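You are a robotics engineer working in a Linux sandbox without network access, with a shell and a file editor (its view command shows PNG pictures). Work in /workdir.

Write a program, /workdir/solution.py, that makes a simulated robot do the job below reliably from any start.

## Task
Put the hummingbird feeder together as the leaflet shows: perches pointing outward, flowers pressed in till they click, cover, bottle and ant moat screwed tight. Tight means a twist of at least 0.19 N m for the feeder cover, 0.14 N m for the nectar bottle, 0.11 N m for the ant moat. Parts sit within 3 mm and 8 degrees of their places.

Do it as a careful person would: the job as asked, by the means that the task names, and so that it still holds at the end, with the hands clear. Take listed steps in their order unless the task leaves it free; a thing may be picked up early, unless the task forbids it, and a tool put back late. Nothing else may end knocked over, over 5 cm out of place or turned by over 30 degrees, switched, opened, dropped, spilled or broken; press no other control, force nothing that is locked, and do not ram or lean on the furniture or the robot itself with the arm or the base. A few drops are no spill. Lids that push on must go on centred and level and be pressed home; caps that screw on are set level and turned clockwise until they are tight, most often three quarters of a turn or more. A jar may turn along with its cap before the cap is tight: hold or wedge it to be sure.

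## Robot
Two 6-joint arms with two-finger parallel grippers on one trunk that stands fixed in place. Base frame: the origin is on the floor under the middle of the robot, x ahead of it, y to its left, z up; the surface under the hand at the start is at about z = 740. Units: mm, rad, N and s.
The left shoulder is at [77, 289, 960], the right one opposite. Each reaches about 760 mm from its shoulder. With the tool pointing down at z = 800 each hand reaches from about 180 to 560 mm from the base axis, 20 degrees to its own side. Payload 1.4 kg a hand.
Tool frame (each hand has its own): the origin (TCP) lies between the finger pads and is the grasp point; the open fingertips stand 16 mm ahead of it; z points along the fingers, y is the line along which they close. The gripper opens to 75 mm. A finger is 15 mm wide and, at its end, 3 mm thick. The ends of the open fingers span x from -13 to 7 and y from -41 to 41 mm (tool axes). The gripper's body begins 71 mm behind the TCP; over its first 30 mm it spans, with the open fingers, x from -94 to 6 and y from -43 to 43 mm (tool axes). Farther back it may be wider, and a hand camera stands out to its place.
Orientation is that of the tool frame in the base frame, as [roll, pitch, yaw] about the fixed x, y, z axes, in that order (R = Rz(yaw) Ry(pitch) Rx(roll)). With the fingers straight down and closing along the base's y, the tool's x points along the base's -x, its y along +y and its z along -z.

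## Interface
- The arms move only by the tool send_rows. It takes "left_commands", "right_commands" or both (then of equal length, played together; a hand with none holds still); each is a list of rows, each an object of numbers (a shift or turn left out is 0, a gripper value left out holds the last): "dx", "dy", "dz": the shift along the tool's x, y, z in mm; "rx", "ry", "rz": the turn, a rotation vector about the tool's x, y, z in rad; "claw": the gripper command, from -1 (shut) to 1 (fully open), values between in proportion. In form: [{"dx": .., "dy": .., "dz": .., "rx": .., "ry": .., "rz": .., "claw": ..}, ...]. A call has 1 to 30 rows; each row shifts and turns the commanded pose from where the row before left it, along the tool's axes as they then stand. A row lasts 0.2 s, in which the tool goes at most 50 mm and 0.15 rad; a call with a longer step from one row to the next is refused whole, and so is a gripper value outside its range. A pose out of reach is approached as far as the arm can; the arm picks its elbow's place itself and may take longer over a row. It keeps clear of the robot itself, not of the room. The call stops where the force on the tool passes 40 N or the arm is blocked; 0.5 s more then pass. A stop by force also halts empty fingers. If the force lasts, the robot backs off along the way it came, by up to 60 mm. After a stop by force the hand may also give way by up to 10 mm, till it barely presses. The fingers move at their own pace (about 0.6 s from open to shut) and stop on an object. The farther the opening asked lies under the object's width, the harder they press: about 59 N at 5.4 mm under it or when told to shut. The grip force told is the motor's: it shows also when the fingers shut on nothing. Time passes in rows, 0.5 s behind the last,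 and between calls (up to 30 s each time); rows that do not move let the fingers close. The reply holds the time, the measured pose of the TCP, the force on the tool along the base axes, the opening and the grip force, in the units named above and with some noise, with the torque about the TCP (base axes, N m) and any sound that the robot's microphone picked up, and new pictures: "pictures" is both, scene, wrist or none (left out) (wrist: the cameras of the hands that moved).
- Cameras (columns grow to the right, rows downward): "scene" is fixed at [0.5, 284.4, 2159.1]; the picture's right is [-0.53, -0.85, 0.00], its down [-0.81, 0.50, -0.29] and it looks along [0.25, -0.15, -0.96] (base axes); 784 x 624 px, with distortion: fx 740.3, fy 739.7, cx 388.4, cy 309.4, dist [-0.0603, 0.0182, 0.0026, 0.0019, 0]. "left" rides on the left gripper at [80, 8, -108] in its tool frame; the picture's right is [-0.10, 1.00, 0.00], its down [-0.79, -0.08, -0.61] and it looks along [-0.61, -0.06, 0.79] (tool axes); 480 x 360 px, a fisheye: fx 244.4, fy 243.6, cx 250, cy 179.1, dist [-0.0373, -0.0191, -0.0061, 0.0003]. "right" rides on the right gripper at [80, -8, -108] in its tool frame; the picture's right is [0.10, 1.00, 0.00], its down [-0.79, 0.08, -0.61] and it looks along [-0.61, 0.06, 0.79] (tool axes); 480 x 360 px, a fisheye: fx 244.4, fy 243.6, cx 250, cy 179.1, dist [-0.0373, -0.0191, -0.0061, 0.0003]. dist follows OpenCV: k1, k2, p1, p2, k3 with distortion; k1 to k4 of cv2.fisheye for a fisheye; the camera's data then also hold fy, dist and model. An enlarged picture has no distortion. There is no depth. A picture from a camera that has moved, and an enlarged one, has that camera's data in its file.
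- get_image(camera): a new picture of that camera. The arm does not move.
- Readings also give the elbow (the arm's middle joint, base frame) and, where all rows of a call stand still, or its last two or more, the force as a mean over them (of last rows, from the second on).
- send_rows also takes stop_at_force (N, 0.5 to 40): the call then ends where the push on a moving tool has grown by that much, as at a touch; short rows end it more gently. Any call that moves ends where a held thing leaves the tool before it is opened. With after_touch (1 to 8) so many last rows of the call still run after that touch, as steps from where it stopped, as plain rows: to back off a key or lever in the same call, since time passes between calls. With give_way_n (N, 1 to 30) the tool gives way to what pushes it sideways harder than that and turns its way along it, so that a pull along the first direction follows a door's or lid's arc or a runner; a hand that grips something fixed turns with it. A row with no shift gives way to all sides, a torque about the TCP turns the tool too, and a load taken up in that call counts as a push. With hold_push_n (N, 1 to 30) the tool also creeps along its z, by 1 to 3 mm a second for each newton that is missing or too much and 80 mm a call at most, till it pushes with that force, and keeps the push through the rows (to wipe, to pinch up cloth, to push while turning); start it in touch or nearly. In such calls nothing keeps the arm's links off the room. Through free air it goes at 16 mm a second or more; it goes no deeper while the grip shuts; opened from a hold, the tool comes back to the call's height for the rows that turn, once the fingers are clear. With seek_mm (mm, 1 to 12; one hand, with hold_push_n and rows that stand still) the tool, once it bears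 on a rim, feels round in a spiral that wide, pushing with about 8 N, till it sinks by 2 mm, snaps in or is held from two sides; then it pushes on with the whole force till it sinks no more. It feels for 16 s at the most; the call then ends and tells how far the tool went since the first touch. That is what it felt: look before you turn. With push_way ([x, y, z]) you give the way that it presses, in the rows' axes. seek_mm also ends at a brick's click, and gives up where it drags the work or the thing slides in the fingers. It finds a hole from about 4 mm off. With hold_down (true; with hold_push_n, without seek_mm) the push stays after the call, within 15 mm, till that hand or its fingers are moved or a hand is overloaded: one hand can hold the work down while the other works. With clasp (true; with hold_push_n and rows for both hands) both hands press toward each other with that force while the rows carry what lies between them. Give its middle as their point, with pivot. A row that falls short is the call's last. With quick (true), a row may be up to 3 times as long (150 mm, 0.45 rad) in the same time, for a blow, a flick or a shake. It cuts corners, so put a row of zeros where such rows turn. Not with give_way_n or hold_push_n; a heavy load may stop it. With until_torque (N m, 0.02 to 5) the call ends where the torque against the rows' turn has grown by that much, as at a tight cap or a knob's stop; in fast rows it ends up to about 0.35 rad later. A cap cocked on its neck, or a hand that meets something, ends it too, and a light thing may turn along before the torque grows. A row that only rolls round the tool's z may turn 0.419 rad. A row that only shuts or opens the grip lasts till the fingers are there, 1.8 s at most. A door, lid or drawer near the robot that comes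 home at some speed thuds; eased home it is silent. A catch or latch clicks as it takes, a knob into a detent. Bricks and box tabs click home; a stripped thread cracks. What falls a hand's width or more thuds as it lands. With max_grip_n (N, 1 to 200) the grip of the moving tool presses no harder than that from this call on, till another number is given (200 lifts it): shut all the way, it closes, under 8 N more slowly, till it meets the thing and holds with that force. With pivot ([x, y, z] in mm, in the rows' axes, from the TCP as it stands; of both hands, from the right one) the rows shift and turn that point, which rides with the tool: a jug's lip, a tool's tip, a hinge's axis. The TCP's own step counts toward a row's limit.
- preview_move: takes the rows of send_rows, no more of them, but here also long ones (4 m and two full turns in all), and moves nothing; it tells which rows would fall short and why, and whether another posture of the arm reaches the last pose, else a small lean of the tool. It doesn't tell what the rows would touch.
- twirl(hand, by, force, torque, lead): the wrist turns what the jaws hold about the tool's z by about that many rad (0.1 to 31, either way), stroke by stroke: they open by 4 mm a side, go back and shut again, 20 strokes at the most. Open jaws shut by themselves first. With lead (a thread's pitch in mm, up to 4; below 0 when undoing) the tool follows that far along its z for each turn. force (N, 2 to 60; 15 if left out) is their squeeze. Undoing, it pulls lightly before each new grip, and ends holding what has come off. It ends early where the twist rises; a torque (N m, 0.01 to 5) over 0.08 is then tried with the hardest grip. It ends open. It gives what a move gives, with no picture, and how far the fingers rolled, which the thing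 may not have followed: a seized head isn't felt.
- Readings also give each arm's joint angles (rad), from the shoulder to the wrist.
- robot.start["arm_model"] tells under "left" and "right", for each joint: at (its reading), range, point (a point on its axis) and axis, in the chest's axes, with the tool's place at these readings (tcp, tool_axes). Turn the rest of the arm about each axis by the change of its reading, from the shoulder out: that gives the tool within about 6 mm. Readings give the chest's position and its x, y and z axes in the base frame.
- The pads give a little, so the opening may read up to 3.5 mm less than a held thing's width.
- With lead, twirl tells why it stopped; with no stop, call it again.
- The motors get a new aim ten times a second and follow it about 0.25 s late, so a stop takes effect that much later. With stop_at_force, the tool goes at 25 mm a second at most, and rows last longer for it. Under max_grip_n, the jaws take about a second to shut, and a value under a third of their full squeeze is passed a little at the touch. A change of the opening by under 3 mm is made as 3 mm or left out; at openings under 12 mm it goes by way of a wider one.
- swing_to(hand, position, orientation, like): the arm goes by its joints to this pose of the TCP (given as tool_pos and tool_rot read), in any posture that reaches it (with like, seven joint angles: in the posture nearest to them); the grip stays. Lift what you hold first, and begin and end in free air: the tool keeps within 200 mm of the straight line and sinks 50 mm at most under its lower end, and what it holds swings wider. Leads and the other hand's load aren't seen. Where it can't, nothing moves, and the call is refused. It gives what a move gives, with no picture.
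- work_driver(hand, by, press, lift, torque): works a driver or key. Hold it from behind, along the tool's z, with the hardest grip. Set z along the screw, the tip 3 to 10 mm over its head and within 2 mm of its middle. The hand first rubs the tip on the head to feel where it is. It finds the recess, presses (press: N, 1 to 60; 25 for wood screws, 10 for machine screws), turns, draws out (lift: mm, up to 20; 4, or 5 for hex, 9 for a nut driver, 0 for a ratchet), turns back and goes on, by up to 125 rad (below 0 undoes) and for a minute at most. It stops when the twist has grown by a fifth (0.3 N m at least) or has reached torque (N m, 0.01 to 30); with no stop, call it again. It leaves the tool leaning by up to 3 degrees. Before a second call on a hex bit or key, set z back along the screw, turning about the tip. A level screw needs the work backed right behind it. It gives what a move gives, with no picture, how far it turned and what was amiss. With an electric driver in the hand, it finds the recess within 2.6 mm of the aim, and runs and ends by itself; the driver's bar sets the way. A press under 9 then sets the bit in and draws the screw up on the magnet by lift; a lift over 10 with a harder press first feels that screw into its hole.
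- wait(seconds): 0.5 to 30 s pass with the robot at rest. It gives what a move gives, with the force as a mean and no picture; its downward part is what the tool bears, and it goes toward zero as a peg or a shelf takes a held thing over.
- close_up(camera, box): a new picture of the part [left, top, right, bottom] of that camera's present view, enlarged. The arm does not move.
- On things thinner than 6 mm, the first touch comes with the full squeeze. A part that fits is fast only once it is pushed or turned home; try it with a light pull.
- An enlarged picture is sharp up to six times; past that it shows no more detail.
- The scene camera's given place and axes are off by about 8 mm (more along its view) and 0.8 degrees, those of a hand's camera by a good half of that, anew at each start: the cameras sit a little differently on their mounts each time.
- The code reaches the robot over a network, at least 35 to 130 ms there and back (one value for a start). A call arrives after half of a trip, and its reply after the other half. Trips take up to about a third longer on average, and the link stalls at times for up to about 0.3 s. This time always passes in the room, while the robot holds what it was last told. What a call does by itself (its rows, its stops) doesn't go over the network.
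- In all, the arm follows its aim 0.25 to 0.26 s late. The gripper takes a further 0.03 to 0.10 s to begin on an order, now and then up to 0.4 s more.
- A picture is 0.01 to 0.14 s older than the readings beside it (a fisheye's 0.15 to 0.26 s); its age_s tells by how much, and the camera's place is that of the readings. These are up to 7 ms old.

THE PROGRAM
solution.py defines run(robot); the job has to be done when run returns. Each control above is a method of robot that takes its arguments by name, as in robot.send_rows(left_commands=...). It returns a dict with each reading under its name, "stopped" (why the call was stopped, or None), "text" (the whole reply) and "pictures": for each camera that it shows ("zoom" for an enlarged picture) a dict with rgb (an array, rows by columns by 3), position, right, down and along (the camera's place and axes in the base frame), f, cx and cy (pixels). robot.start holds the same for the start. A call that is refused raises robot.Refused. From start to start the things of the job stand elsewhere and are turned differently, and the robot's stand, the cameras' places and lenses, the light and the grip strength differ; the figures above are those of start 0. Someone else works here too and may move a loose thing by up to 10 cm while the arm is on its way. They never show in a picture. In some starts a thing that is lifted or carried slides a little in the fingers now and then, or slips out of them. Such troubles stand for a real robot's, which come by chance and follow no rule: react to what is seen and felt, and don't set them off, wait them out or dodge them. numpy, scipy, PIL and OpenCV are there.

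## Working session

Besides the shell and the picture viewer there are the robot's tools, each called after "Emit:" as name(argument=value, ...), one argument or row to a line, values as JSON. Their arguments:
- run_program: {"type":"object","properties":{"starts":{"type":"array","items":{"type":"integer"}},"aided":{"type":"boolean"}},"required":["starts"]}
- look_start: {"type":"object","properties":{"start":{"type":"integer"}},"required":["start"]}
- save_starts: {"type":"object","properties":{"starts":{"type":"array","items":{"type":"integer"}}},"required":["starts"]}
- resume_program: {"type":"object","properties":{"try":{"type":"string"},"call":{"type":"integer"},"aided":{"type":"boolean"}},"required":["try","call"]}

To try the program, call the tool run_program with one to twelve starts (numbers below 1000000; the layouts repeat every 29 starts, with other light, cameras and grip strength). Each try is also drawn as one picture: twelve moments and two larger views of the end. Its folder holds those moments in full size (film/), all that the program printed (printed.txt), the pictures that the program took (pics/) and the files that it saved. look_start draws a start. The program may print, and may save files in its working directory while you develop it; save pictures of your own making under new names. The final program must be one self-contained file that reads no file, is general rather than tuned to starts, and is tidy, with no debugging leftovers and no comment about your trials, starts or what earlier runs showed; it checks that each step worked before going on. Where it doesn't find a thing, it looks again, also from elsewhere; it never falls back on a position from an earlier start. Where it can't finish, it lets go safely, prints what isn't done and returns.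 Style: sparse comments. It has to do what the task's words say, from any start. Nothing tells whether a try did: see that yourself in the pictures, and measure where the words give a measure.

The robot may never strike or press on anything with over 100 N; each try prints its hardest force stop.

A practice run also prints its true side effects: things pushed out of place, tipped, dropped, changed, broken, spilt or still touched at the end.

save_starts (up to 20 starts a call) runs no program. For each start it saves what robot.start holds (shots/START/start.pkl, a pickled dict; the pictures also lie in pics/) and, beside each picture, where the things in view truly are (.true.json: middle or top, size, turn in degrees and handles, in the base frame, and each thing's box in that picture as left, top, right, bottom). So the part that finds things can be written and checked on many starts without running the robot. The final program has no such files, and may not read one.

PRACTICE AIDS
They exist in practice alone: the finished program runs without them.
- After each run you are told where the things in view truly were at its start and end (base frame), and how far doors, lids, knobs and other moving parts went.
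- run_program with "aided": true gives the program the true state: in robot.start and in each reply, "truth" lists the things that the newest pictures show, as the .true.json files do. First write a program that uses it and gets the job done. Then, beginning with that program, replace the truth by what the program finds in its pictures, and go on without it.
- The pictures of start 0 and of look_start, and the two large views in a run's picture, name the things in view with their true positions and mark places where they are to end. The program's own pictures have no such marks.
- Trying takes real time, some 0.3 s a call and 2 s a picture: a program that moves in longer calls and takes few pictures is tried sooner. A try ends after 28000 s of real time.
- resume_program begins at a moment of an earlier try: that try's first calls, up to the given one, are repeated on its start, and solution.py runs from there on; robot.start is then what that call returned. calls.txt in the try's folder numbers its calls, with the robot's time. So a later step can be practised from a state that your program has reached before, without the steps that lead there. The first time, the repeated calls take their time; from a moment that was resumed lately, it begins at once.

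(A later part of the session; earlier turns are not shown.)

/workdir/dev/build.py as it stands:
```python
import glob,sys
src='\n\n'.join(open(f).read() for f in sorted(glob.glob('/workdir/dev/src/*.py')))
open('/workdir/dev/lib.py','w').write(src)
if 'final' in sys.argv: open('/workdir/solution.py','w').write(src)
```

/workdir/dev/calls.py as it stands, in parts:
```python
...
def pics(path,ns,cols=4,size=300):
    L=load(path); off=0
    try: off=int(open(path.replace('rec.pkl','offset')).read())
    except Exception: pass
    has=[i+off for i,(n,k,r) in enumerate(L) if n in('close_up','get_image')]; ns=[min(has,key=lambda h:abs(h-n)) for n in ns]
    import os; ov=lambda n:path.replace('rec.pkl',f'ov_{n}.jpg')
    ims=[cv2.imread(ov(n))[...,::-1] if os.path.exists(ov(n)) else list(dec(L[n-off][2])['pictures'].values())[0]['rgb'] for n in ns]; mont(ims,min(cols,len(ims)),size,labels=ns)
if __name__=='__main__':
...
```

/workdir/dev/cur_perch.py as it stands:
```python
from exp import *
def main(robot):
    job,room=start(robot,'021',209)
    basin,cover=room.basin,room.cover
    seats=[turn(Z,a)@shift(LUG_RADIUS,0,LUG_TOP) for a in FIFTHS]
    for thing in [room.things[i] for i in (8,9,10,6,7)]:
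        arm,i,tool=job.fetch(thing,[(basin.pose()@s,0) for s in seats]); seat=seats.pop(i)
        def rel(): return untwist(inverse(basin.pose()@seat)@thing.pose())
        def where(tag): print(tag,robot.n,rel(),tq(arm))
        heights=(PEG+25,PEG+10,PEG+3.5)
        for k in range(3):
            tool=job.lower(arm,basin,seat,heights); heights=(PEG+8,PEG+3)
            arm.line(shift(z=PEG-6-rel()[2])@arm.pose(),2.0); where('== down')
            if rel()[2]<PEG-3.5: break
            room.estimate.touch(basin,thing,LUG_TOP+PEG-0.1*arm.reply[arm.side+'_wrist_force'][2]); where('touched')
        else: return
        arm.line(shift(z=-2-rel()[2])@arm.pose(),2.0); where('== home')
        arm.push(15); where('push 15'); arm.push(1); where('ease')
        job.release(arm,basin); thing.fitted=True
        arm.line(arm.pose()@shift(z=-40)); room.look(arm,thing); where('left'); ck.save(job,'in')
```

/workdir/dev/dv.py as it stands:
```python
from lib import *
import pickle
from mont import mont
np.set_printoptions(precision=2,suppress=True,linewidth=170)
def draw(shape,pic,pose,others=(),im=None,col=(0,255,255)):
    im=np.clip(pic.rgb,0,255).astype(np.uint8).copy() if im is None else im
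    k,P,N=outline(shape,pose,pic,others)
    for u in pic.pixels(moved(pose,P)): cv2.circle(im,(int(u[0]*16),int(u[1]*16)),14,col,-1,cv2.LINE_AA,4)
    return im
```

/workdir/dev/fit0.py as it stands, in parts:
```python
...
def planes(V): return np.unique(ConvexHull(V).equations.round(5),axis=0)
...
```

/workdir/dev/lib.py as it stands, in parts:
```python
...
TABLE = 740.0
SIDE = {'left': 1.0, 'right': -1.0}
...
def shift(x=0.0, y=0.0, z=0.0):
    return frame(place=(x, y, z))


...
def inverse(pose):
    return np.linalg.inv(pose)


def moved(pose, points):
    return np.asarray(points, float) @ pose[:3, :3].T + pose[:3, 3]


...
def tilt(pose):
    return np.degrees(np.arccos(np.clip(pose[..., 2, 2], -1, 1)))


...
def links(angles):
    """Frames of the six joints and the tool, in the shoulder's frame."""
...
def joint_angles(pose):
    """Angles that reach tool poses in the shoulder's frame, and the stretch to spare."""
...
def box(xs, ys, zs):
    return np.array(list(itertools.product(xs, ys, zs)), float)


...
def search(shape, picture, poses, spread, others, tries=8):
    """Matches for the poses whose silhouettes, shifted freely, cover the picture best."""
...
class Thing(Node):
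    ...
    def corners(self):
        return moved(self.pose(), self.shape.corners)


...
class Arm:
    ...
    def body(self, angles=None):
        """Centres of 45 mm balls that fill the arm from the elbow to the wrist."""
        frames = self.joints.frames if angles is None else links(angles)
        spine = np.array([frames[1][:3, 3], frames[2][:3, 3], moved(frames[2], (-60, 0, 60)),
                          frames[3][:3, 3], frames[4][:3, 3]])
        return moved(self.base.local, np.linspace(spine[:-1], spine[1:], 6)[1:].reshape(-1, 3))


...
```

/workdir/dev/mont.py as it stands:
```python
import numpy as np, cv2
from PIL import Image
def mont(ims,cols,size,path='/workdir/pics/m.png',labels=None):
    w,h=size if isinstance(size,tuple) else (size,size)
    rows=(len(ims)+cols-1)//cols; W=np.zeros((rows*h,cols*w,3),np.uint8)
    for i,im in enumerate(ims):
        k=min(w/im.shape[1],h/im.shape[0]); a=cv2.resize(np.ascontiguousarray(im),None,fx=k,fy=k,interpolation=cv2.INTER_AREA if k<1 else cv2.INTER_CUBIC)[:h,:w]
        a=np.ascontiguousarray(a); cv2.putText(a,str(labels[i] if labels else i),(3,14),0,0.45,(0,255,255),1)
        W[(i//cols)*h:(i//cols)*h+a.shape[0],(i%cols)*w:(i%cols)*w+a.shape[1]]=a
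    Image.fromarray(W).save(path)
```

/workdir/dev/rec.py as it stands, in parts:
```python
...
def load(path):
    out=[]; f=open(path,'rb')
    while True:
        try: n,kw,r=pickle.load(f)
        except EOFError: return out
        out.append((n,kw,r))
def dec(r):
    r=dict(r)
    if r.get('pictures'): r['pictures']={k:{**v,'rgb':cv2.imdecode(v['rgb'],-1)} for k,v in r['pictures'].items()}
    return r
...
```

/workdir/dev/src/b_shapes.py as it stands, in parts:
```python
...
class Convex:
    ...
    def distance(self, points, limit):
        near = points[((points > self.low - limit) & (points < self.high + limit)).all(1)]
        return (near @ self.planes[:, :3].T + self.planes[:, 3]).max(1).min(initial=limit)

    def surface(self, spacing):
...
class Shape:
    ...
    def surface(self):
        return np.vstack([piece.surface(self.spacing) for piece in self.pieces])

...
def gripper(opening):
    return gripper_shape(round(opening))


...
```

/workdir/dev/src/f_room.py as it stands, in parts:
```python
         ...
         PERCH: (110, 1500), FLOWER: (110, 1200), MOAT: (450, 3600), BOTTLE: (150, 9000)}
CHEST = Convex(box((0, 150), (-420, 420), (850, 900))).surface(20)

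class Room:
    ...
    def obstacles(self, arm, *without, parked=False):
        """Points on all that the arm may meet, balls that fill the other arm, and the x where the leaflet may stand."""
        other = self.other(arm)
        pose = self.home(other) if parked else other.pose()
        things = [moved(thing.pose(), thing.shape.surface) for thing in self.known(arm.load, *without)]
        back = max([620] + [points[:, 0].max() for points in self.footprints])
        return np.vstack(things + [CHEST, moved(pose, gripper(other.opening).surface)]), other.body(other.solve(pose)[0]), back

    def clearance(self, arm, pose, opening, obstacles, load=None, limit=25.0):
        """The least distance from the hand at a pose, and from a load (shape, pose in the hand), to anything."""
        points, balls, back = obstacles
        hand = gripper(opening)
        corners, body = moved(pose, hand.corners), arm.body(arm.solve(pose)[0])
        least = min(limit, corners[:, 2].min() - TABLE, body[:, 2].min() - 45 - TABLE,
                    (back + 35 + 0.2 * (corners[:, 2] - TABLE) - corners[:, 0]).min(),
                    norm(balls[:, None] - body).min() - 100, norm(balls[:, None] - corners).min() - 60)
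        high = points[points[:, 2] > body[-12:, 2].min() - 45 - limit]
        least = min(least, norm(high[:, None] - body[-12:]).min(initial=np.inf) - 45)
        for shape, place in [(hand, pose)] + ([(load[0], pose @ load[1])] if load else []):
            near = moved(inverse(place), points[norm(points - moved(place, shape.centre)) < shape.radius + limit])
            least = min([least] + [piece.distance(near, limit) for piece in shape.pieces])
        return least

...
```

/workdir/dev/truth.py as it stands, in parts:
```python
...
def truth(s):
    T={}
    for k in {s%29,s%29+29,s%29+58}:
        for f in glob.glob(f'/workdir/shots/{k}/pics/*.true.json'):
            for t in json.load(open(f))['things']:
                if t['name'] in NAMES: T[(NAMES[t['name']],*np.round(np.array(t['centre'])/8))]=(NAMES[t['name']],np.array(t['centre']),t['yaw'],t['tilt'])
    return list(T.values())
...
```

```bash
cd /workdir/dev && ./lg 025 400 | head -30; cat > t1.py <<'E'
from dv import *
import pickle,re
out=pickle.load(open('/workdir/runs/025_start0/probe.pkl','rb'))
rows=[]
for side,op,path,text in out:
    m=re.search(r"row (\d+): the arm would meet the robot's body; short by ([\d.]+)",text)
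    k=int(m.group(1)) if m else len(path)-1
    p=path[k] @ np.eye(4)
    if m: p=shift(x=float(m.group(2)))@p
    c=moved(p,gripper(op).corners); j=c[:,0].argmin()
    a=joint_angles(inverse(shift(60,300*SIDE[side],960))@p)[0]
    w=(shift(60,300*SIDE[side],960)@links(a)[4])[:3,3]
    rows.append((bool(m),k,side,c[j].round(),w.round(),gripper(op).corners[j].round(),m.group(2) if m else ''))
for r in sorted(rows,key=lambda r:(r[0],r[3][2])):
    if r[0] or r[3][0]<150: print(*r)
E
python t1.py | sed 's/  */ /g' | head -120
```

```text
208.0 every row is in reach
170.0 every row is in reach
156.0 every row is in reach
209.0 every row is in reach
127.0 every row is in reach
178.0 every row is in reach
151.0 every row is in reach
104.0 every row is in reach
132.0 every row is in reach
180.0 every row is in reach
False 16 left [127. 372. 868.] [280. 370. 912.] [ 100. -22. -101.] 
False 16 right [ 146. -217. 868.] [ 287. -188. 912.] [ 100. 22. -132.] 
False 16 right [ 125. -298. 881.] [ 213. -391. 958.] [ 100. -22. -132.] 
False 16 left [145. 504. 887.] [236. 394. 933.] [ 100. -22. -132.] 
False 16 right [135. -6. 890.] [280. -35. 918.] [ 100. -22. -132.] 
False 16 left [141. 146. 893.] [236. 73. 983.] [ 100. -22. -132.] 
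False 16 right [ 130. -520. 895.] [ 197. -510. 965.] [ -97. -46. -100.] 
False 16 left [129. -5. 904.] [ 227. -14. 1017.] [ 100. -22. -132.] 
False 16 left [141. 83. 905.] [258. 38. 986.] [ 100. -22. -132.] 
False 16 left [133. 100. 905.] [262. 45. 959.] [ 100. -22. -132.] 
False 16 right [125. 49. 917.] [ 216. 107. 1021.] [ 100. 22. -132.] 
False 16 left [ 92. 142. 921.] [226. 193. 964.] [ 100. 22. -132.] 
False 16 left [134. 13. 921.] [192. -0. 997.] [ -97. -46. -100.] 
False 16 right [121. -16. 922.] [ 209. -68. 1020.] [ 7. 62. -50.] 
False 16 right [ 142. -102. 922.] [ 214. -152. 1044.] [ 100. -22. -132.] 
False 16 right [145. -43. 923.] [282. -49. 983.] [ 100. 22. -132.] 
False 16 right [139. 1. 927.] [176. 1. 941.] [ -56. 37. -175.] 
False 16 right [ 128. -188. 927.] [ 188. -203. 1002.] [ -97. 46. -100.] 
False 16 left [104. 104. 930.] [ 184. 11. 1016.] [ 100. -22. -132.] 
False 16 left [127. 451. 932.] [ 175. 425. 1011.] [ -97. 46. -100.] 
False 16 right [ 127. -487. 932.] [ 199. -461. 1034.] [-97. -46. -59.] 
False 16 left [111. 75. 933.] [ 169. 69. 1010.] [ -97. -46. -100.] 
False 16 right [104. -80. 933.] [ 247. -105. 970.] [ 100. 22. -132.] 
False 16 left [148. 419. 934.] [184. 429. 948.] [ -56. 37. -175.] 
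False 16 right [ 126. -424. 940.] [ 271. -460. 996.] [ 100. -22. -101.] 
False 16 left [104. 387. 947.] [ 151. 430. 1019.] [ -97. 46. -100.] 
False 16 left [135. -71. 947.] [172. -63. 957.] [ -56. -37. -175.] 
False 16 right [ 115. -218. 947.] [ 257. -247. 985.] [ 100. -22. -132.] 
False 16 right [ 103. -252. 949.] [ 227. -280. 1027.] [ 100. -22. -132.] 
False 16 left [135. -29. 954.] [ 252. 47. 1007.] [ 100. 22. -132.] 
False 16 right [137. 12. 960.] [ 265. 8. 1037.] [ 100. -22. -132.] 
False 16 right [ 122. -178. 960.] [ 251. -126. 1038.] [ 100. 22. -101.] 
False 16 right [ 135. -347. 961.] [ 232. -243. 1006.] [ 100. 22. -132.] 
False 16 right [128. 54. 962.] [246. -38. 968.] [ 100. -22. -132.] 
False 16 right [ 133. -514. 962.] [ 267. -452. 1021.] [ 100. 22. -101.] 
False 16 left [107. 370. 965.] [ 244. 352. 1022.] [ 100. 22. -132.] 
False 16 right [ 92. -85. 967.] [ 145. -105. 1045.] [ -97. 46. -100.] 
False 16 left [148. 247. 968.] [ 265. 340. 1024.] [ 100. 22. -101.] 
False 16 left [127. 221. 972.] [ 257. 277. 1022.] [ 100. 22. -132.] 
False 16 left [108. 439. 973.] [ 170. 462. 1084.] [ 7. 62. -64.] 
False 16 right [ 121. -337. 974.] [ 188. -299. 1079.] [ 7. 62. -64.] 
False 16 left [139. 323. 975.] [ 209. 425. 1015.] [ 7. 62. -64.] 
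False 16 left [127. 332. 979.] [ 252. 384. 1042.] [ 100. 22. -132.] 
False 16 left [ 95. 218. 984.] [ 182. 275. 1093.] [ 100. -22. -132.] 
False 16 right [ 107. -540. 985.] [ 211. -471. 1067.] [ 100. 22. -132.] 
False 16 left [139. 513. 988.] [ 231. 394. 1041.] [ 100. -22. -101.] 
False 16 right [ 117. -496. 988.] [ 194. -401. 1074.] [ 100. 22. -132.] 
False 16 right [ 133. -320. 992.] [ 268. -322. 1078.] [ 100. 22. -101.] 
False 16 right [ 131. -402. 996.] [ 256. -482. 1019.] [ 100. -22. -132.] 
False 16 right [ 132. -286. 997.] [ 205. -172. 1061.] [ 100. 22. -132.] 
False 16 left [ 116. 19. 1001.] [ 154. 20. 1012.] [ -76. -23. -175.] 
False 16 left [ 115. 204. 1002.] [ 174. 197. 1077.] [ -97. -46. -100.] 
False 16 right [ 141. -313. 1002.] [ 242. -244. 1089.] [ 100. 22. -132.] 
False 16 right [ 107. 55. 1002.] [ 180. 1. 1093.] [-97. 46. -59.] 
False 16 left [ 109. 152. 1004.] [ 213. 191. 1090.] [ 7. 62. -50.] 
False 16 left [ 112. -48. 1004.] [ 150. -42. 1013.] [ -76. -23. -175.] 
False 16 left [ 108. 475. 1005.] [ 168. 515. 1069.] [ -97. 46. -100.] 
False 16 left [ 149. -15. 1007.] [ 241. 35. 1081.] [-97. -46. -59.] 
False 16 left [ 126. 475. 1008.] [ 163. 486. 1018.] [ -32. 37. -175.] 
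False 16 right [ 113. -451. 1009.] [ 256. -480. 1044.] [ 100. -22. -132.] 
False 16 right [ 100. -67. 1011.] [ 247. -47. 1069.] [ 100. 22. -101.] 
False 16 left [ 100. 287. 1013.] [ 234. 346. 1075.] [ 100. 22. -101.] 
False 16 right [ 124. -36. 1015.] [ 191. -22. 1127.] [-46. 62. -50.] 
False 16 left [ 125. 383. 1016.] [ 246. 467. 1042.] [ 100. 22. -132.] 
False 16 left [ 119. 531. 1017.] [ 185. 399. 1041.] [ 100. -22. -132.] 
False 16 left [ 110. 302. 1017.] [ 244. 242. 1080.] [ 100. -22. -101.] 
False 16 left [ 130. 431. 1017.] [ 269. 436. 1072.] [ 100. 22. -132.] 
False 16 left [ 107. -49. 1018.] [218. 63. 994.] [ 100. 22. -101.] 
False 16 right [ 143. 82. 1025.] [ 181. 80. 1036.] [ -56. 37. -175.] 
False 16 right [ 128. 80. 1026.] [ 181. 30. 1089.] [ -97. 46. -100.] 
False 16 right [ 131. -375. 1026.] [ 273. -381. 1072.] [ 100. 22. -132.] 
False 16 left [ 104. 478. 1028.] [ 143. 477. 1037.] [ -56. 37. -175.] 
False 16 right [ 100. -210. 1029.] [ 135. -225. 1040.] [ -76. 23. -175.] 
False 16 left [ 146. 35. 1030.] [ 206. 60. 1101.] [ -97. -46. -100.] 
False 16 left [ 124. 36. 1038.] [ 162. 29. 1046.] [ -56. -37. -175.] 
False 16 left [ 138. -50. 1038.] [ 238. -8. 1106.] [-97. -46. -59.] 
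False 16 right [ 122. -162. 1043.] [ 161. -161. 1050.] [ -56. 37. -175.] 
False 16 right [ 99. -324. 1043.] [ 192. -202. 1087.] [ 100. 22. -101.] 
False 16 right [ 146. 123. 1044.] [ 180. 117. 1063.] [ -32. 37. -175.] 
False 16 left [ 117. 292. 1047.] [ 263. 312. 1107.] [ 100. 22. -101.] 
False 16 left [ 121. 339. 1050.] [ 157. 335. 1065.] [ -56. 37. -175.] 
False 16 right [ 118. 112. 1050.] [ 155. 101. 1060.] [ -56. 37. -175.] 
False 16 left [ 100. 483. 1051.] [ 236. 440. 1098.] [ 100. -22. -132.] 
False 16 right [ 136. -473. 1068.] [ 218. -356. 1112.] [ 100. 22. -132.] 
False 16 left [ 127. 47. 1070.] [ 239. 159. 1053.] [ 100. 22. -101.] 
False 16 left [ 116. 382. 1080.] [ 258. 371. 1129.] [ 100. -22. -132.] 
False 16 right [ 134. -264. 1088.] [ 171. -265. 1103.] [ -32. -37. -175.] 
True 12 left [143. 27. 797.] [229. -10. 915.] [ 100. -22. -132.] 4.0
True 11 left [161. -9. 826.] [238. -38. 941.] [ 7. -62. -50.] 12.0
True 14 right [160. -29. 830.] [214. -59. 904.] [ -97. 46. -100.] 9.0
True 15 right [ 158. -147. 833.] [ 252. -237. 907.] [ 100. -22. -132.] 5.0
True 10 right [ 165. -193. 842.] [ 230. -138. 955.] [ 7. 62. -50.] 9.0
True 12 left [168. 186. 848.] [208. 189. 961.] [-46. -62. -64.] 6.0
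True 12 right [ 160. -135. 854.] [ 284. -145. 937.] [ 100. -22. -132.] 7.0
True 12 right [146. 34. 860.] [181. 20. 873.] [ -83. 0. -175.] 11.0
True 16 right [160. 59. 862.] [295. 9. 905.] [ 100. 22. -132.] 6.0
True 12 left [162. 225. 866.] [217. 290. 964.] [ 7. 62. -64.] 11.0
True 15 left [156. 165. 867.] [244. 269. 928.] [ 100. 22. -132.] 8.0
True 16 right [ 146. -349. 867.] [ 281. -324. 926.] [ 100. 22. -132.] 8.0
True 14 right [ 148. -284. 869.] [ 266. -315. 955.] [ 100. -22. -132.] 4.0
True 15 right [170. -95. 870.] [ 214. -138. 944.] [ -97. 46. -100.] 13.0
True 15 left [156. 132. 871.] [239. 124. 984.] [ 7. -62. -50.] 7.0
True 14 left [149. 314. 879.] [282. 289. 945.] [ 100. 22. -132.] 10.0
True 15 right [ 154. -274. 879.] [ 223. -228. 994.] [ 7. 62. -50.] 5.0
True 13 right [166. 34. 881.] [224. -26. 929.] [ -97. 46. -100.] 7.0
True 12 right [143. -4. 881.] [210. -25. 988.] [-97. 46. -59.] 9.0
True 16 right [ 124. -306. 883.] [ 247. -396. 930.] [ 100. -22. -101.] 6.0
True 16 right [ 102. -277. 887.] [ 230. -218. 937.] [ 100. 22. -132.] 5.0
True 14 right [ 118. -166. 893.] [ 230. -247. 949.] [ 100. -22. -132.] 5.0
True 13 left [140. -64. 895.] [ 183. -70. 1006.] [-46. -62. -64.] 13.0
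True 13 right [171. 110. 895.] [232. 54. 945.] [ -97. 46. -100.] 7.0
True 15 right [109. -7. 899.] [207. 75. 977.] [ 100. 22. -132.] 5.0
True 15 right [ 145. -135. 901.] [ 183. -145. 908.] [ -56. 37. -175.] 9.0
True 16 left [123. -47. 902.] [282. -62. 911.] [ 100. 22. -101.] 11.0
True 11 right [ 151. -376. 902.] [ 206. -448. 996.] [ 7. -62. -64.] 4.0
True 16 right [ 153. -240. 905.] [ 239. -340. 955.] [ 7. -62. -50.] 5.0
True 15 left [146. 98. 908.] [241. 209. 940.] [ 100. 22. -132.] 4.0
True 16 right [ 107. -198. 910.] [ 190. -279. 972.] [-46. -62. -50.] 5.0
True 14 left [154. 147. 912.] [220. 163. 981.] [ -97. -46. -100.] 11.0
True 15 left [136. -36. 914.] [ 203. 23. 1007.] [-97. -46. -59.] 10.0
```

```bash
cd /workdir/dev && cat > t1.py <<'E'
from dv import *
import pickle,re
out=pickle.load(open('/workdir/runs/025_start0/probe.pkl','rb'))
P=[];B=[]
for side,op,path,text in out:
    m=re.search(r"row (\d+): the arm would meet the robot's body; short by ([\d.]+)",text)
    k=int(m.group(1)) if m else len(path)-1
    p=path[k]
    if m and k<8: continue
    if m: p=shift(x=float(m.group(2)))@p
    P.append(moved(p,gripper(op).surface)); B.append(bool(m))
B=np.array(B); print(B.sum(),len(B))
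for X0 in (130,140,150,160,170):
  for Z1 in (850,860,870,880):
    d=np.array([np.where((abs(p[:,1])<420),np.hypot(np.maximum(p[:,0]-X0,0),np.maximum(p[:,2]-Z1,0)),999).min() for p in P])
    print(X0,Z1,'blocked',np.percentile(d[B],[0,10,50,90,100]).round(),'ok',np.sort(d[~B])[:5].round())
E
python t1.py
```

```text
47 220
130 850 blocked [ 6. 19. 32. 43. 75.] ok [ 5. 16. 18. 20. 20.]
130 860 blocked [ 0. 14. 30. 41. 67.] ok [ 4.  8.  8. 10. 14.]
130 870 blocked [ 0. 10. 28. 40. 59.] ok [0. 0. 4. 5. 7.]
130 880 blocked [ 0.  4. 26. 40. 52.] ok [0. 0. 4. 5. 6.]
140 850 blocked [ 3. 13. 25. 34. 72.] ok [ 2. 10. 14. 16. 16.]
140 860 blocked [ 0.  7. 20. 31. 62.] ok [ 0.  4.  6.  9. 10.]
140 870 blocked [ 0.  4. 19. 30. 53.] ok [0. 0. 0. 0. 3.]
140 880 blocked [ 0.  0. 16. 30. 45.] ok [0. 0. 0. 0. 0.]
150 850 blocked [ 0.  6. 15. 25. 69.] ok [ 0.  2.  8. 12. 13.]
150 860 blocked [ 0.  1. 12. 22. 60.] ok [0. 0. 4. 5. 6.]
150 870 blocked [ 0.  0. 10. 20. 50.] ok [0. 0. 0. 0. 0.]
150 880 blocked [ 0.  0.  8. 20. 40.] ok [0. 0. 0. 0. 0.]
160 850 blocked [ 0.  0.  7. 18. 68.] ok [0. 2. 2. 5. 6.]
160 860 blocked [ 0.  0.  4. 14. 58.] ok [0. 0. 0. 1. 2.]
160 870 blocked [ 0.  0.  1. 11. 48.] ok [0. 0. 0. 0. 0.]
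160 880 blocked [ 0.  0.  0. 10. 38.] ok [0. 0. 0. 0. 0.]
170 850 blocked [ 0.  0.  0. 16. 68.] ok [0. 0. 0. 0. 0.]
170 860 blocked [ 0.  0.  0.  7. 58.] ok [0. 0. 0. 0. 0.]
170 870 blocked [ 0.  0.  0.  3. 48.] ok [0. 0. 0. 0. 0.]
170 880 blocked [ 0.  0.  0.  1. 38.] ok [0. 0. 0. 0. 0.]
```

```bash
cd /workdir/dev && cat >> t1.py <<'E'
print()
C=Convex(box((0,168),(-420,420),(700,878)))
Q=[]
for side,op,path,text in out:
    m=re.search(r"row (\d+): the arm would meet the robot's body; short by ([\d.]+)",text)
    k=int(m.group(1)) if m else len(path)-1
    p=path[k]
    if m and k<8: continue
    if m: p=shift(x=float(m.group(2)))@p
    S=gripper(op).surface; c=moved(p,S); d=(c@C.planes[:,:3].T+C.planes[:,3]).max(1)
    if m and d.min()>0: print(side,k,d.min().round(),c[d.argmin()].round(),S[d.argmin()].round(),p[:3,3].round(),round(180-tilt(p)))
    if not m: Q.append(d.min())
print(np.sort(Q)[:25].round())
E
python t1.py | tail -12; python - <<'E'
import glob,json,numpy as np
xs=[]
for f in sorted(glob.glob('/workdir/shots/*/pics/*scene.true.json')):
    d=json.load(open(f)); d=d if isinstance(d,list) else d.get('things',d)
    xs+=[(t.get('middle',t.get('top'))[0],t['name']) for t in d]
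print(len(xs),sorted(xs)[:12])
E
cat fake.py
```

```text
left 16 1.0 [169. 396. 869.] [ 5. 38. 16.] [193. 369. 887.] 7
left 15 30.0 [198. 447. 907.] [  5.  38. -10.] [233. 431. 896.] 36
left 12 0.0 [168. 186. 848.] [-46. -62. -64.] [245. 224. 797.] 12
left 16 3.0 [171. 408. 857.] [-46.  62. -64.] [253. 372. 814.] 14
right 14 0.0 [ 168. -307.  853.] [ 5. 38. 16.] [ 205. -301.  869.] 1
right 13 2.0 [170.  52. 863.] [-97.  46. -74.] [281.  64. 795.] 46
right 16 6.0 [ 174. -415.  837.] [-14.  62. -58.] [ 231. -453.  786.] 6
right 15 2.0 [170. -95. 870.] [ -97.   46. -100.] [ 266. -161.  782.] 15
right 13 4.0 [172. 122. 873.] [-97.  46. -74.] [265. 102. 783.] 30
right 16 19.0 [ 187. -316.  894.] [ 5. 38. 16.] [ 214. -293.  914.] 9
[-26. -18. -15. -13. -12. -11. -11. -10.  -9.  -6.  -6.  -5.  -5.  -4.  -3.  -3.  -3.  -2.  -2.  -1.  -0.   0.   1.   1.   2.]
from exp import *
from truth import truth
class FR:
    n=0
    def __init__(s,k): s.start=pickle.load(open(f'/workdir/shots/{k}/start.pkl','rb'))
def fake(k,cls):
    job=cls(FR(k)); room=job.room
    for name,c,yaw,tl in truth(k):
        t=next((t for t in room.things if t.shape.name==name and not t.known),None)
        if t is None: continue
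        way=turn(Z,yaw)@turn(Y,tl); p=t.shape.resting(way,c)
        if t.shape is BASIN: p=way.copy(); p[:3,3]=c[0],c[1],TABLE
        t.hang(None,p,np.eye(6)); t.known=True
    room.footprints=[t.corners() for t in room.known()]
    return job
if __name__=='__main__':
    import lib
    g=all_grips(); lib.all_grips=lambda:g
    for k in range(29):
        job=fake(k,Builder); p,arm=job.site(); room=job.room
        near=[t.shape.name[:2] for t in room.known(room.basin,room.board,room.block) if norm(moved(t.pose(),t.shape.surface)[:,:2]-p).min()<FEEDER_RADIUS]
        d=job.dbg[arm.side]
        print(k,len(room.known()),arm.side,'cost %.1f'%d[0],d[1].round(),'free %.0f inside %.0f spare %.1f across %.0f reach %.0f'%d[2:],near)Traceback (most recent call last):
  File "<stdin>", line 5, in <module>
TypeError: 'NoneType' object is not subscriptable
```

```bash
cd /workdir/dev && python - <<'E'
import re
s=open('src/f_room.py').read()
s=s.replace("CHEST = Convex(box((0, 150), (-420, 420), (850, 900))).surface(20)","CHEST = Convex(box((0, 171), (-425, 425), (700, 880)))")
s=s.replace("things + [CHEST, moved(pose","things + [moved(pose")
s=s.replace("least = min(limit, corners[:, 2].min() - TABLE, body[:, 2].min() - 45 - TABLE,","least = min(CHEST.distance(moved(pose, hand.surface), limit), corners[:, 2].min() - TABLE, body[:, 2].min() - 45 - TABLE,")
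open('src/f_room.py','w').write(s)
E
python build.py; python - <<'E'
from truth import truth
import numpy as np
xs=[(round(c[0]),round(c[1]),n,k) for k in range(29) for n,c,y,t in truth(k)]
print(sorted(xs)[:14]); print(sorted(xs)[-6:])
print(sorted((round(min(np.hypot(x-60,y-300),np.hypot(x-60,y+300))),x,y,n,k) for x,y,n,k in xs)[-14:])
from collections import Counter
print(sorted(Counter((n,int(round(t/10)*10)) for k in range(29) for n,c,y,t in truth(k)).items()))
E
cp cur_perch.py cur.py
```

```text
[(242, 250, 'perch', 11), (244, -76, 'flower', 0), (248, 433, 'perch', 2), (249, 120, 'perch', 11), (251, 388, 'perch', 6), (253, 96, 'perch', 0), (253, 367, 'flower', 2), (257, 315, 'perch', 0), (262, 300, 'perch', 6), (265, 196, 'perch', 2), (269, 97, 'perch', 2), (277, 367, 'flower', 0), (282, -120, 'flower', 11), (283, -41, 'flower', 24)]
[(693, 5, 'bottle', 16), (694, -297, 'bottle', 1), (696, -144, 'moat', 16), (727, -461, 'bottle', 28), (736, -447, 'bottle', 22), (766, 248, 'perch', 23)]
[(634, 694, -297, 'bottle', 1), (637, 676, 137, 'perch', 4), (638, 685, 172, 'perch', 16), (649, 639, -6, 'perch', 25), (655, 664, -47, 'moat', 26), (655, 681, 92, 'perch', 21), (655, 696, -144, 'moat', 16), (657, 684, -93, 'bottle', 23), (661, 687, 90, 'perch', 16), (665, 682, -535, 'cover', 4), (686, 727, -461, 'bottle', 28), (692, 736, -447, 'bottle', 22), (698, 693, 5, 'bottle', 16), (708, 766, 248, 'perch', 23)]
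[(('basin', 0), 29), (('block', 0), 26), (('board', 0), 29), (('bottle', 0), 4), (('bottle', 90), 25), (('cover', 0), 29), (('flower', 0), 133), (('flower', 40), 3), (('flower', 50), 5), (('flower', 120), 3), (('flower', 180), 1), (('moat', 90), 29), (('perch', 0), 6), (('perch', 10), 2), (('perch', 30), 136), (('perch', 70), 1)]
```

Emit:
resume_program(
  try="021_start0",
  call=209,
)

```text
start 0: the program ran to its end; ended at 553 s after 129 calls; force stops 0; side effects: feeder perch1 is still touched; picture: runs/026_start0/film.png
truly, at the start (base frame, mm): feeder basin middle [478.0, -58.0, 754.0], turned 28.0 degrees; perch middle [257.0, 315.0, 746.0], turned 84.0 degrees; perch middle [253.0, 96.0, 746.0], turned -163.0 degrees; perch middle [328.0, 168.0, 754.0], turned -70.0 degrees; perch middle [314.0, -17.0, 746.0], turned 77.0 degrees; perch middle [562.0, 385.0, 746.0], turned 41.0 degrees; feeder cover middle [332.0, -322.0, 756.0], turned 85.0 degrees; feeding flower middle [482.0, 348.0, 750.0], turned -105.0 degrees; feeding flower middle [545.0, 152.0, 750.0], turned 124.0 degrees; feeding flower middle [277.0, 367.0, 750.0], turned 63.0 degrees; feeding flower middle [244.0, -76.0, 750.0], turned 86.0 degrees; feeding flower middle [531.0, 212.0, 750.0], turned 172.0 degrees; nectar bottle middle [539.0, -229.0, 827.0], turned -28.0 degrees; ant moat middle [548.0, -431.0, 762.0], turned -108.0 degrees; drying board middle [400.0, 240.0, 750.0], turned -90.0 degrees; bottle block middle [563.0, -311.0, 755.0], turned -98.0 degrees
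truly, at the end (base frame, mm): feeder basin middle [301.0, -161.0, 754.0], turned -42.0 degrees; perch middle [248.0, -223.0, 790.0], turned -130.0 degrees; perch middle [314.0, -67.0, 757.0], turned 85.0 degrees; perch middle [328.0, 168.0, 754.0], turned -70.0 degrees; perch middle [394.0, -138.0, 757.0], turned 12.0 degrees; perch middle [351.0, -236.0, 757.0], turned -59.0 degrees; feeder cover middle [305.0, -157.0, 776.0], turned 38.0 degrees; feeding flower middle [482.0, 348.0, 750.0], turned -105.0 degrees; feeding flower middle [545.0, 152.0, 750.0], turned 124.0 degrees; feeding flower middle [277.0, 367.0, 750.0], turned 63.0 degrees; feeding flower middle [531.0, 212.0, 750.0], turned 172.0 degrees; nectar bottle middle [539.0, -229.0, 827.0], turned -28.0 degrees; ant moat middle [548.0, -431.0, 762.0], turned -108.0 degrees; bottle block middle [563.0, -311.0, 755.0], turned -98.0 degrees
cpu 12 calls 338 Traceback (most recent call last):
  File "/workdir/dev/exp.py", line 11, in run
    try: msg=cur.main(robot)
             ~~~~~~~~^^^^^^^
  File "/workdir/dev/cur.py", line 12, in main
    tool=job.lower(arm,basin,seat,heights); heights=(PEG+8,PEG+3)
  File "/workdir/dev/lib.py", line 1471, in lower
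    self.sight(arm, thing)
    ~~~~~~~~~~^^^^^^^^^^^^
  File "/workdir/dev/lib.py", line 1352, in sight
    raise Setback(f'the {thing.shape.name} is not where it was')
lib.Setback: the perch is not where it was
```

```bash
cd /workdir/dev && ./lg | head -90
```

```text
 plan perch [('left', 'main', 13, 13, ([256., 84., 768.]), None), ('right', 'main', 7, 20, ([ 375., -144., 772.]), (1))]
 look 212 left perch True [15.35 0. 0.91 62.96] [250. 94.2 745.2] 27.1
 approach 213 [ 1.3 -1.18 1.34 0.35 0.66 0. ]
 look 214 left perch True [18.25 0. 0.86 55.05] [250.1 94.3 745.3] 27.6
 approach 215 [-0.18 0.47 -1.24 0.37 0.24 0.31]
 approach 216 [ 0.73 -1.26 -0.76 -0.07 0. -0.31]
 approach 217 [-1.14 0.34 0.5 0.04 0.05 0.2 ]
 at 217 [-1.14 0.34 0.5 0.04 0.05 0.2 ] [-0.9, 1.3, 2.3]
 gripped perch 15.1 15.3 59.0
 look 220 left perch True [ 1.64 0. 0.92 57.12] [249.3 94.3 766.4] 27.4
 in hand [ 0.9 -0.05 0. -0.12 -0.32 -0.35]
 plan perch [('left', 'main', 12, 13, ([256., 83., 769.]), None), ('right', 'main', 7, 20, ([ 375., -144., 772.]), (1))]
 approach 222 [ 3.1 -1.73 -0.8 0.7 0.9 0.22]
 approach 223 [-0.6 1.44 -0.64 -0.17 -0.32 -0.12]
 look 227 left perch True [ 0.49 0. 0.93 66.39] [257.3 94.7 744.5] 27.0
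 plan perch [('right', 'main', 7, 20, ([ 375., -144., 772.]), (1))]
 look 231 right perch True [ 8.94 0. 0.83 42.27] [257.5 94.9 746. ] 27.7
 approach 232 [-1.46 -0.74 -3.9 0.11 -0.54 -0.04]
 look 233 right perch True [20.52 0. 0.79 35.21] [257.4 94.5 746.1] 28.1
 approach 234 [-1.08 0.74 0.09 -0.17 -0.01 -0.01]
 approach 235 [ 0.34 -0.81 -1.32 -0.01 -0.22 0.16]
 approach 236 [ 1.07 0.5 0.73 -0.19 0.39 -0.01]
 at 236 [ 1.07 0.5 0.73 -0.19 0.39 -0.01] [-1.9, -3.7, 0.8]
 gripped perch 14.9 15.3 59.2
 look 239 right perch True [ 0.54 0. 0.85 27.15] [258.7 95.2 765.1] 27.0
 in hand [ 1.46 0.2 1.93 -0.17 -1.51 -0.34]
 plan perch [('right', 'main', 8, 19, ([311., -91., 770.]), (2))]
 basin False [ 0. -inf]
 look 241 right basin True [ 3.21 0. 0.99 43.92] [ 308.4 -165.5 753.5] 0.0
 look 242 right perch True [ 1.23 0. 0.84 25.39] [312. -72.3 794.7] 0.6
 approach 243 [-2.07 2.1 -1.95 -0.42 -0.67 0.14]
 over 243 [ 1.52 2.22 24.3 0.45 -0.67 -0. ]
 basin False [ 0. -inf]
 look 244 right basin True [ 9.82 0. 0.98 41.68] [ 308.3 -165.4 753.5] 0.0
 look 245 right perch True [ 3.44 0. 0.81 21.76] [310.8 -69. 780.3] 0.5
 approach 246 [ 0.01 0.54 -0.41 -0.26 -0.42 0. ]
 approach 247 [-0.1 -0.43 0.65 -0.13 0.09 0.05]
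 approach 248 [ 0.37 0.13 -0.26 0.26 0.11 0. ]
 approach 249 [ 0.94 -0.12 0.11 0.12 -0.12 0.04]
 over 249 [-0.83 -0.15 14.83 -0.1 -0.12 -0.07]
== down 250 [-0.39 0.33 5.52 0.1 -0.2 0.01] roll -44 Mz -0.04 F [0.1, 0.5, 2.2] z 775.8 
== home 251 [-0.77 -0.15 1.93 0.16 -0.16 -0.26] roll -43 Mz 0.00 F [-2.8, -2.1, 17.0] z 772.2 
push 15 252 [-0.68 0.06 1.93 0.15 -0.17 -0.26] roll -43 Mz -0.04 F [0.3, -0.2, 17.4] z 772.2 
ease 253 [-0.13 -0.3 2.96 0.04 -0.22 -0.3 ] roll -43 Mz -0.07 F [-0.3, 0.8, 2.5] z 773.2 
 look 256 right perch True [13.71 0. 0.9 31.06] [312.1 -72.8 757.4] 0.6
left 256 [-2.03 -1.12 1.72 -0.11 0.59 0.68] roll -45 Mz -0.04 F [-0.2, 1.1, -2.7] z 809.4 
CHECKPOINT 256 in
 plan perch [('right', 'main', 17, 10, ([ 377., -143., 773.]), (1))]
 look 258 right perch True [ 3.32 0. 0.88 53.32] [312.2 -19.4 744.9] 27.1
 approach 259 [ 3.54 -0.04 -0.63 0.15 0.93 0.91]
 look 260 right perch True [12.64 0. 0.82 43.13] [312.3 -19.3 745. ] 27.4
 approach 261 [-1.39 1.05 0.13 0.06 -0.19 -0.24]
 approach 262 [ 0.32 0.24 -1.55 -0.14 0.07 0.3 ]
 approach 263 [ 0.53 0.36 1.6 -0.04 -0.03 0.03]
 at 263 [ 0.53 0.36 1.6 -0.04 -0.03 0.03] [0.4, 1.3, 0.8]
 gripped perch 14.9 15.3 59.2
 look 266 right perch True [ 0.24 0. 0.83 25.98] [313.8 -18.8 764.8] 27.2
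 in hand [ 0.21 0.09 1.44 0.25 -0.33 0.07]
 plan perch [('right', 'main', 18, 10, ([ 376., -143., 771.]), (1))]
 basin False [0.98 6.93]
 look 268 right basin True [ 0.4 0. 1. 39.3] [ 308.3 -165.4 753.5] 0.0
 look 269 right perch True [ 2.4 0. 0.79 22.58] [ 392.5 -139.4 796.3] 0.2
 approach 270 [ 0.54 0.04 -0.01 0.16 0.36 -0.26]
 over 270 [-0.64 -0.01 21.64 -0.2 0.36 0.23]
 basin False [ 0. -inf]
 look 271 right basin True [ 1.21 2. 0.99 36.77] [ 309.1 -166.6 753.5] 0.0
 look 272 right perch True [ 0.89 0. 0.76 19.11] [ 392.7 -138.5 777.1] 0.4
 approach 273 [ 0.42 0.18 0.21 -0.05 -0.14 0.37]
 approach 274 [ 0.29 -0.03 -0.04 -0.13 -0. -0.31]
 over 274 [-0.29 -0. 15.22 0.07 -0. 0.33]
== down 275 [-0.1 0.5 5.94 0.2 -0.02 0.23] roll 14 Mz 0.01 F [-1.6, -0.7, 2.4] z 777.4 
== home 276 [-0.08 0.4 -0.45 0.2 0.03 0.24] roll 14 Mz -0.01 F [-2.7, 0.3, 7.1] z 771.0 
push 15 277 [-0.64 0.41 -1.42 0.22 0.26 0.24] roll 14 Mz 0.04 F [-1.4, -1.0, 18.4] z 770.0 
ease 278 [0.11 0.35 0.14 0.2 0.03 0.24] roll 14 Mz 0.01 F [2.2, 1.3, 1.4] z 771.6 
 look 281 right perch True [13.39 0. 0.92 47.21] [ 392.6 -139.1 756.9] 1.0
left 281 [-0.95 1.25 1.33 0.32 0.97 0.28] roll 15 Mz 0.03 F [3.1, 2.8, -2.2] z 808.5 
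CHECKPOINT 281 in
 plan perch [('left', 'main', 3, 30, ([ 343., -221., 771.]), (0))]
 look 284 left perch True [17.66 0. 0.83 40.37] [556.2 386.3 745.4] 27.8
 approach 285 [ 1.01 4.48 1.52 -1. 0.54 0.47]
 look 286 left perch True [26.02 0. 0.88 45.38] [556.1 386.9 745.4] 27.6
 approach 287 [-1.62 1.38 -1.84 -0.26 -0.26 -0.53]
 approach 288 [-0.09 -0.51 0.9 0.11 0.1 0.38]
 approach 289 [-2.18 -1.29 -1.94 0.26 -0.18 0.1 ]
 at 289 [-2.18 -1.29 -1.94 0.26 -0.18 0.1 ] [-9.4, -2.1, 1.1]
 gripped perch 15.1 15.3 58.9
 look 292 left perch True [ 2.25 0. 0.8 20.77] [557. 386.5 764.8] 26.9
 in hand [ 0.8 0.16 -0.91 0.34 -0.74 0.78]
 plan perch [('left', 'main', 2, 29, ([ 343., -221., 772.]), (0))]
 basin False [ 0. -inf]
```

```bash
cd /workdir/dev && ./lg | tail -n +91 | head -70 | grep -v "basin False"; python calls.py 026 p 380 241 242 336 337
```

```text
 look 295 left basin True [ 8.2 0. 0.99 51.62] [ 309.2 -166.8 753.5] 0.0
 look 296 left perch True [11.12 0. 0.59 3.49] [ 359.5 -235.6 793.1] 1.4
 approach 297 [-3.29 -1.36 -3.46 0.46 -0.44 -0.26]
 over 297 [ 1.25 -1.51 26.42 -0.53 -0.43 0. ]
 look 298 left basin True [25.21 2. 0.97 42.97] [ 306.2 -165.7 753.5] 0.0
 look 299 left perch True [15.04 0. 0.59 2.56] [ 354.9 -240. 782.7] 0.4
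 approach 300 [-1.29 -1.76 -1.3 0.41 -0.03 -0.06]
 approach 301 [ 0.33 -0.67 0.64 0.05 0.02 -0.16]
 approach 302 [ 0.11 0.33 -0.12 -0.13 -0.11 0.5 ]
 approach 303 [ 0.81 0.7 0.14 0.05 0.24 -0.27]
 over 303 [-0.69 0.69 14.67 -0.17 0.25 0.21]
== down 304 [ 0.14 0.44 6.9 -0.13 0.01 0.12] roll -1 Mz 0.01 F [0.5, -0.3, 2.7] z 778.6 
== home 305 [ 1.44 0.12 4.94 -0.34 -0.26 0.11] roll -1 Mz 0.06 F [-0.8, 2.8, 12.3] z 776.6 
push 15 306 [ 1.69 -0.44 3.81 -0.33 -0.38 0.11] roll -1 Mz 0.03 F [-2.4, 6.8, 16.2] z 775.5 
ease 307 [ 2.72 -0.11 7.37 -0.29 -0.55 0.14] roll -1 Mz 0.02 F [-1.2, 3.5, 2.1] z 779.0 
 look 310 left perch True [16.15 0. 0.77 20.79] [ 352. -238.1 758. ] 2.6
left 310 [ 0.78 0.92 2.95 0.09 2.57 -0.85] roll -1 Mz -0.01 F [3.9, -7.7, -0.9] z 806.7 
CHECKPOINT 310 in
 plan perch [('left', 'main', 3, 30, ([ 258., -215., 771.]), (1))]
 look 312 left perch True [ 3.32 0. 0.85 43.73] [251.3 313.4 745.9] 27.6
 approach 313 [-3.76 2.9 0.22 -0.89 -0.6 -0.78]
 look 314 left perch True [24.79 0. 0.8 35.08] [251.2 313.4 745.7] 27.8
 approach 315 [-0.58 1.03 -0.78 0.01 0.62 0.94]
 approach 316 [ 0.33 -0.36 -0.16 0.38 0.16 -0.01]
 at 316 [ 0.33 -0.36 -0.16 0.38 0.16 -0.01] [-0.3, 1.2, 2.9]
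 gripped perch 15.1 15.3 58.5
 look 319 left perch True [ 1.84 0. 0.83 17.15] [252.9 313.3 770. ] 27.2
 in hand [ 1.29 0.07 1.39 0.33 -0.74 1.13]
 plan perch [('left', 'main', 2, 2, ([324., 25., 767.]), None), ('left', 'main', 3, 30, ([ 258., -215., 771.]), (1))]
 approach 321 [-0.62 1.11 -0.09 -0.13 -0.21 0.56]
 look 325 left perch True [ 1.34 0. 0.89 49.81] [337.3 24.2 746.1] 27.6
 plan perch [('left', 'main', 2, 30, ([ 258., -215., 771.]), (1))]
 look 327 left perch True [26.43 0. 0.8 36.67] [336.1 24.3 747.6] 28.0
 approach 328 [-0.27 1.29 -3.24 -0.38 -0.39 0.43]
 look 329 left perch True [15.71 0. 0.75 29.32] [336.2 24.7 747. ] 28.1
 approach 330 [-1.11 0.76 -0.03 -0.2 -0.04 0.04]
 approach 331 [ 1.13 0.46 -0.03 -0.33 0.07 0.03]
 approach 332 [-1.2 0.27 0.2 0.24 0.03 -0.24]
 at 332 [-1.2 0.27 0.2 0.24 0.03 -0.24] [-0.1, -1.3, 1.2]
 gripped perch 14.9 15.3 58.4
 look 335 left perch True [ 3.22 0. 0.82 23.34] [337.4 24.3 766.8] 27.3
 in hand [ 0.47 0.16 -1.17 0.36 -0.87 0.78]
 plan perch [('left', 'main', 2, 29, ([ 258., -214., 772.]), (1))]
 look 337 left basin True [18.55 0. 0.95 43.5 ] [ 306.3 -165.6 753.5] 0.0
 look 338 left perch False [ 0.5 -4.14] [ 249. -226.4 789.7] 1.2
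Traceback (most recent call last):
 File "/workdir/dev/exp.py", line 11, in run
 try: msg=cur.main(robot)
 ~~~~~~~~^^^^^^^
 File "/workdir/dev/cur.py", line 12, in main
 tool=job.lower(arm,basin,seat,heights); heights=(PEG+8,PEG+3)
 File "/workdir/dev/lib.py", line 1471, in lower
 self.sight(arm, thing)
 ~~~~~~~~~~^^^^^^^^^^^^
 File "/workdir/dev/lib.py", line 1352, in sight
 raise Setback(f'the {thing.shape.name} is not where it was')
lib.Setback: the perch is not where it was
```

View /workdir/pics/m.png

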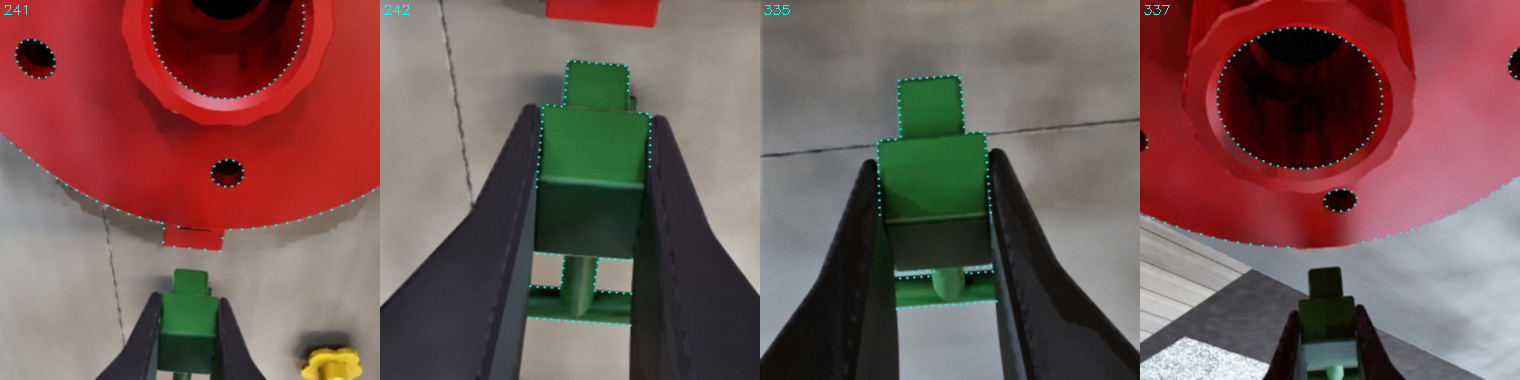

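```bash
cd /workdir/dev && python - <<'E'
from calls import *
p=glob.glob('/workdir/runs/026*/rec.pkl')[0]; L=load(p); off=209
ims=[]
for n in (296,338):
    im=cv2.imread(p.replace('rec.pkl',f'ov_{n}.jpg'))[...,::-1]
    ims.append((255*(im/255.)**0.55).astype(np.uint8))
    raw=list(dec(L[n-off][2])['pictures'].values())[0]['rgb']; h,w=raw.shape[:2]
    print(raw.shape,[raw[int(h*f)-3:int(h*f)+3,w//2-3:w//2+3].mean((0,1)).round() for f in (.2,.3,.4,.5,.6,.7,.8)])
mont(ims,2,480)
E
```

```text
(480, 480, 3) [array([22., 33.,  8.]), array([24., 35.,  9.]), array([26., 43., 12.]), array([27., 44., 14.]), array([64., 82., 82.]), array([72., 98., 92.]), array([ 79., 134., 101.])]
(480, 480, 3) [array([17., 20.,  4.]), array([17., 16.,  3.]), array([20., 24.,  6.]), array([21., 24.,  6.]), array([64., 82., 86.]), array([ 89., 121., 120.]), array([123., 174., 159.])]
```

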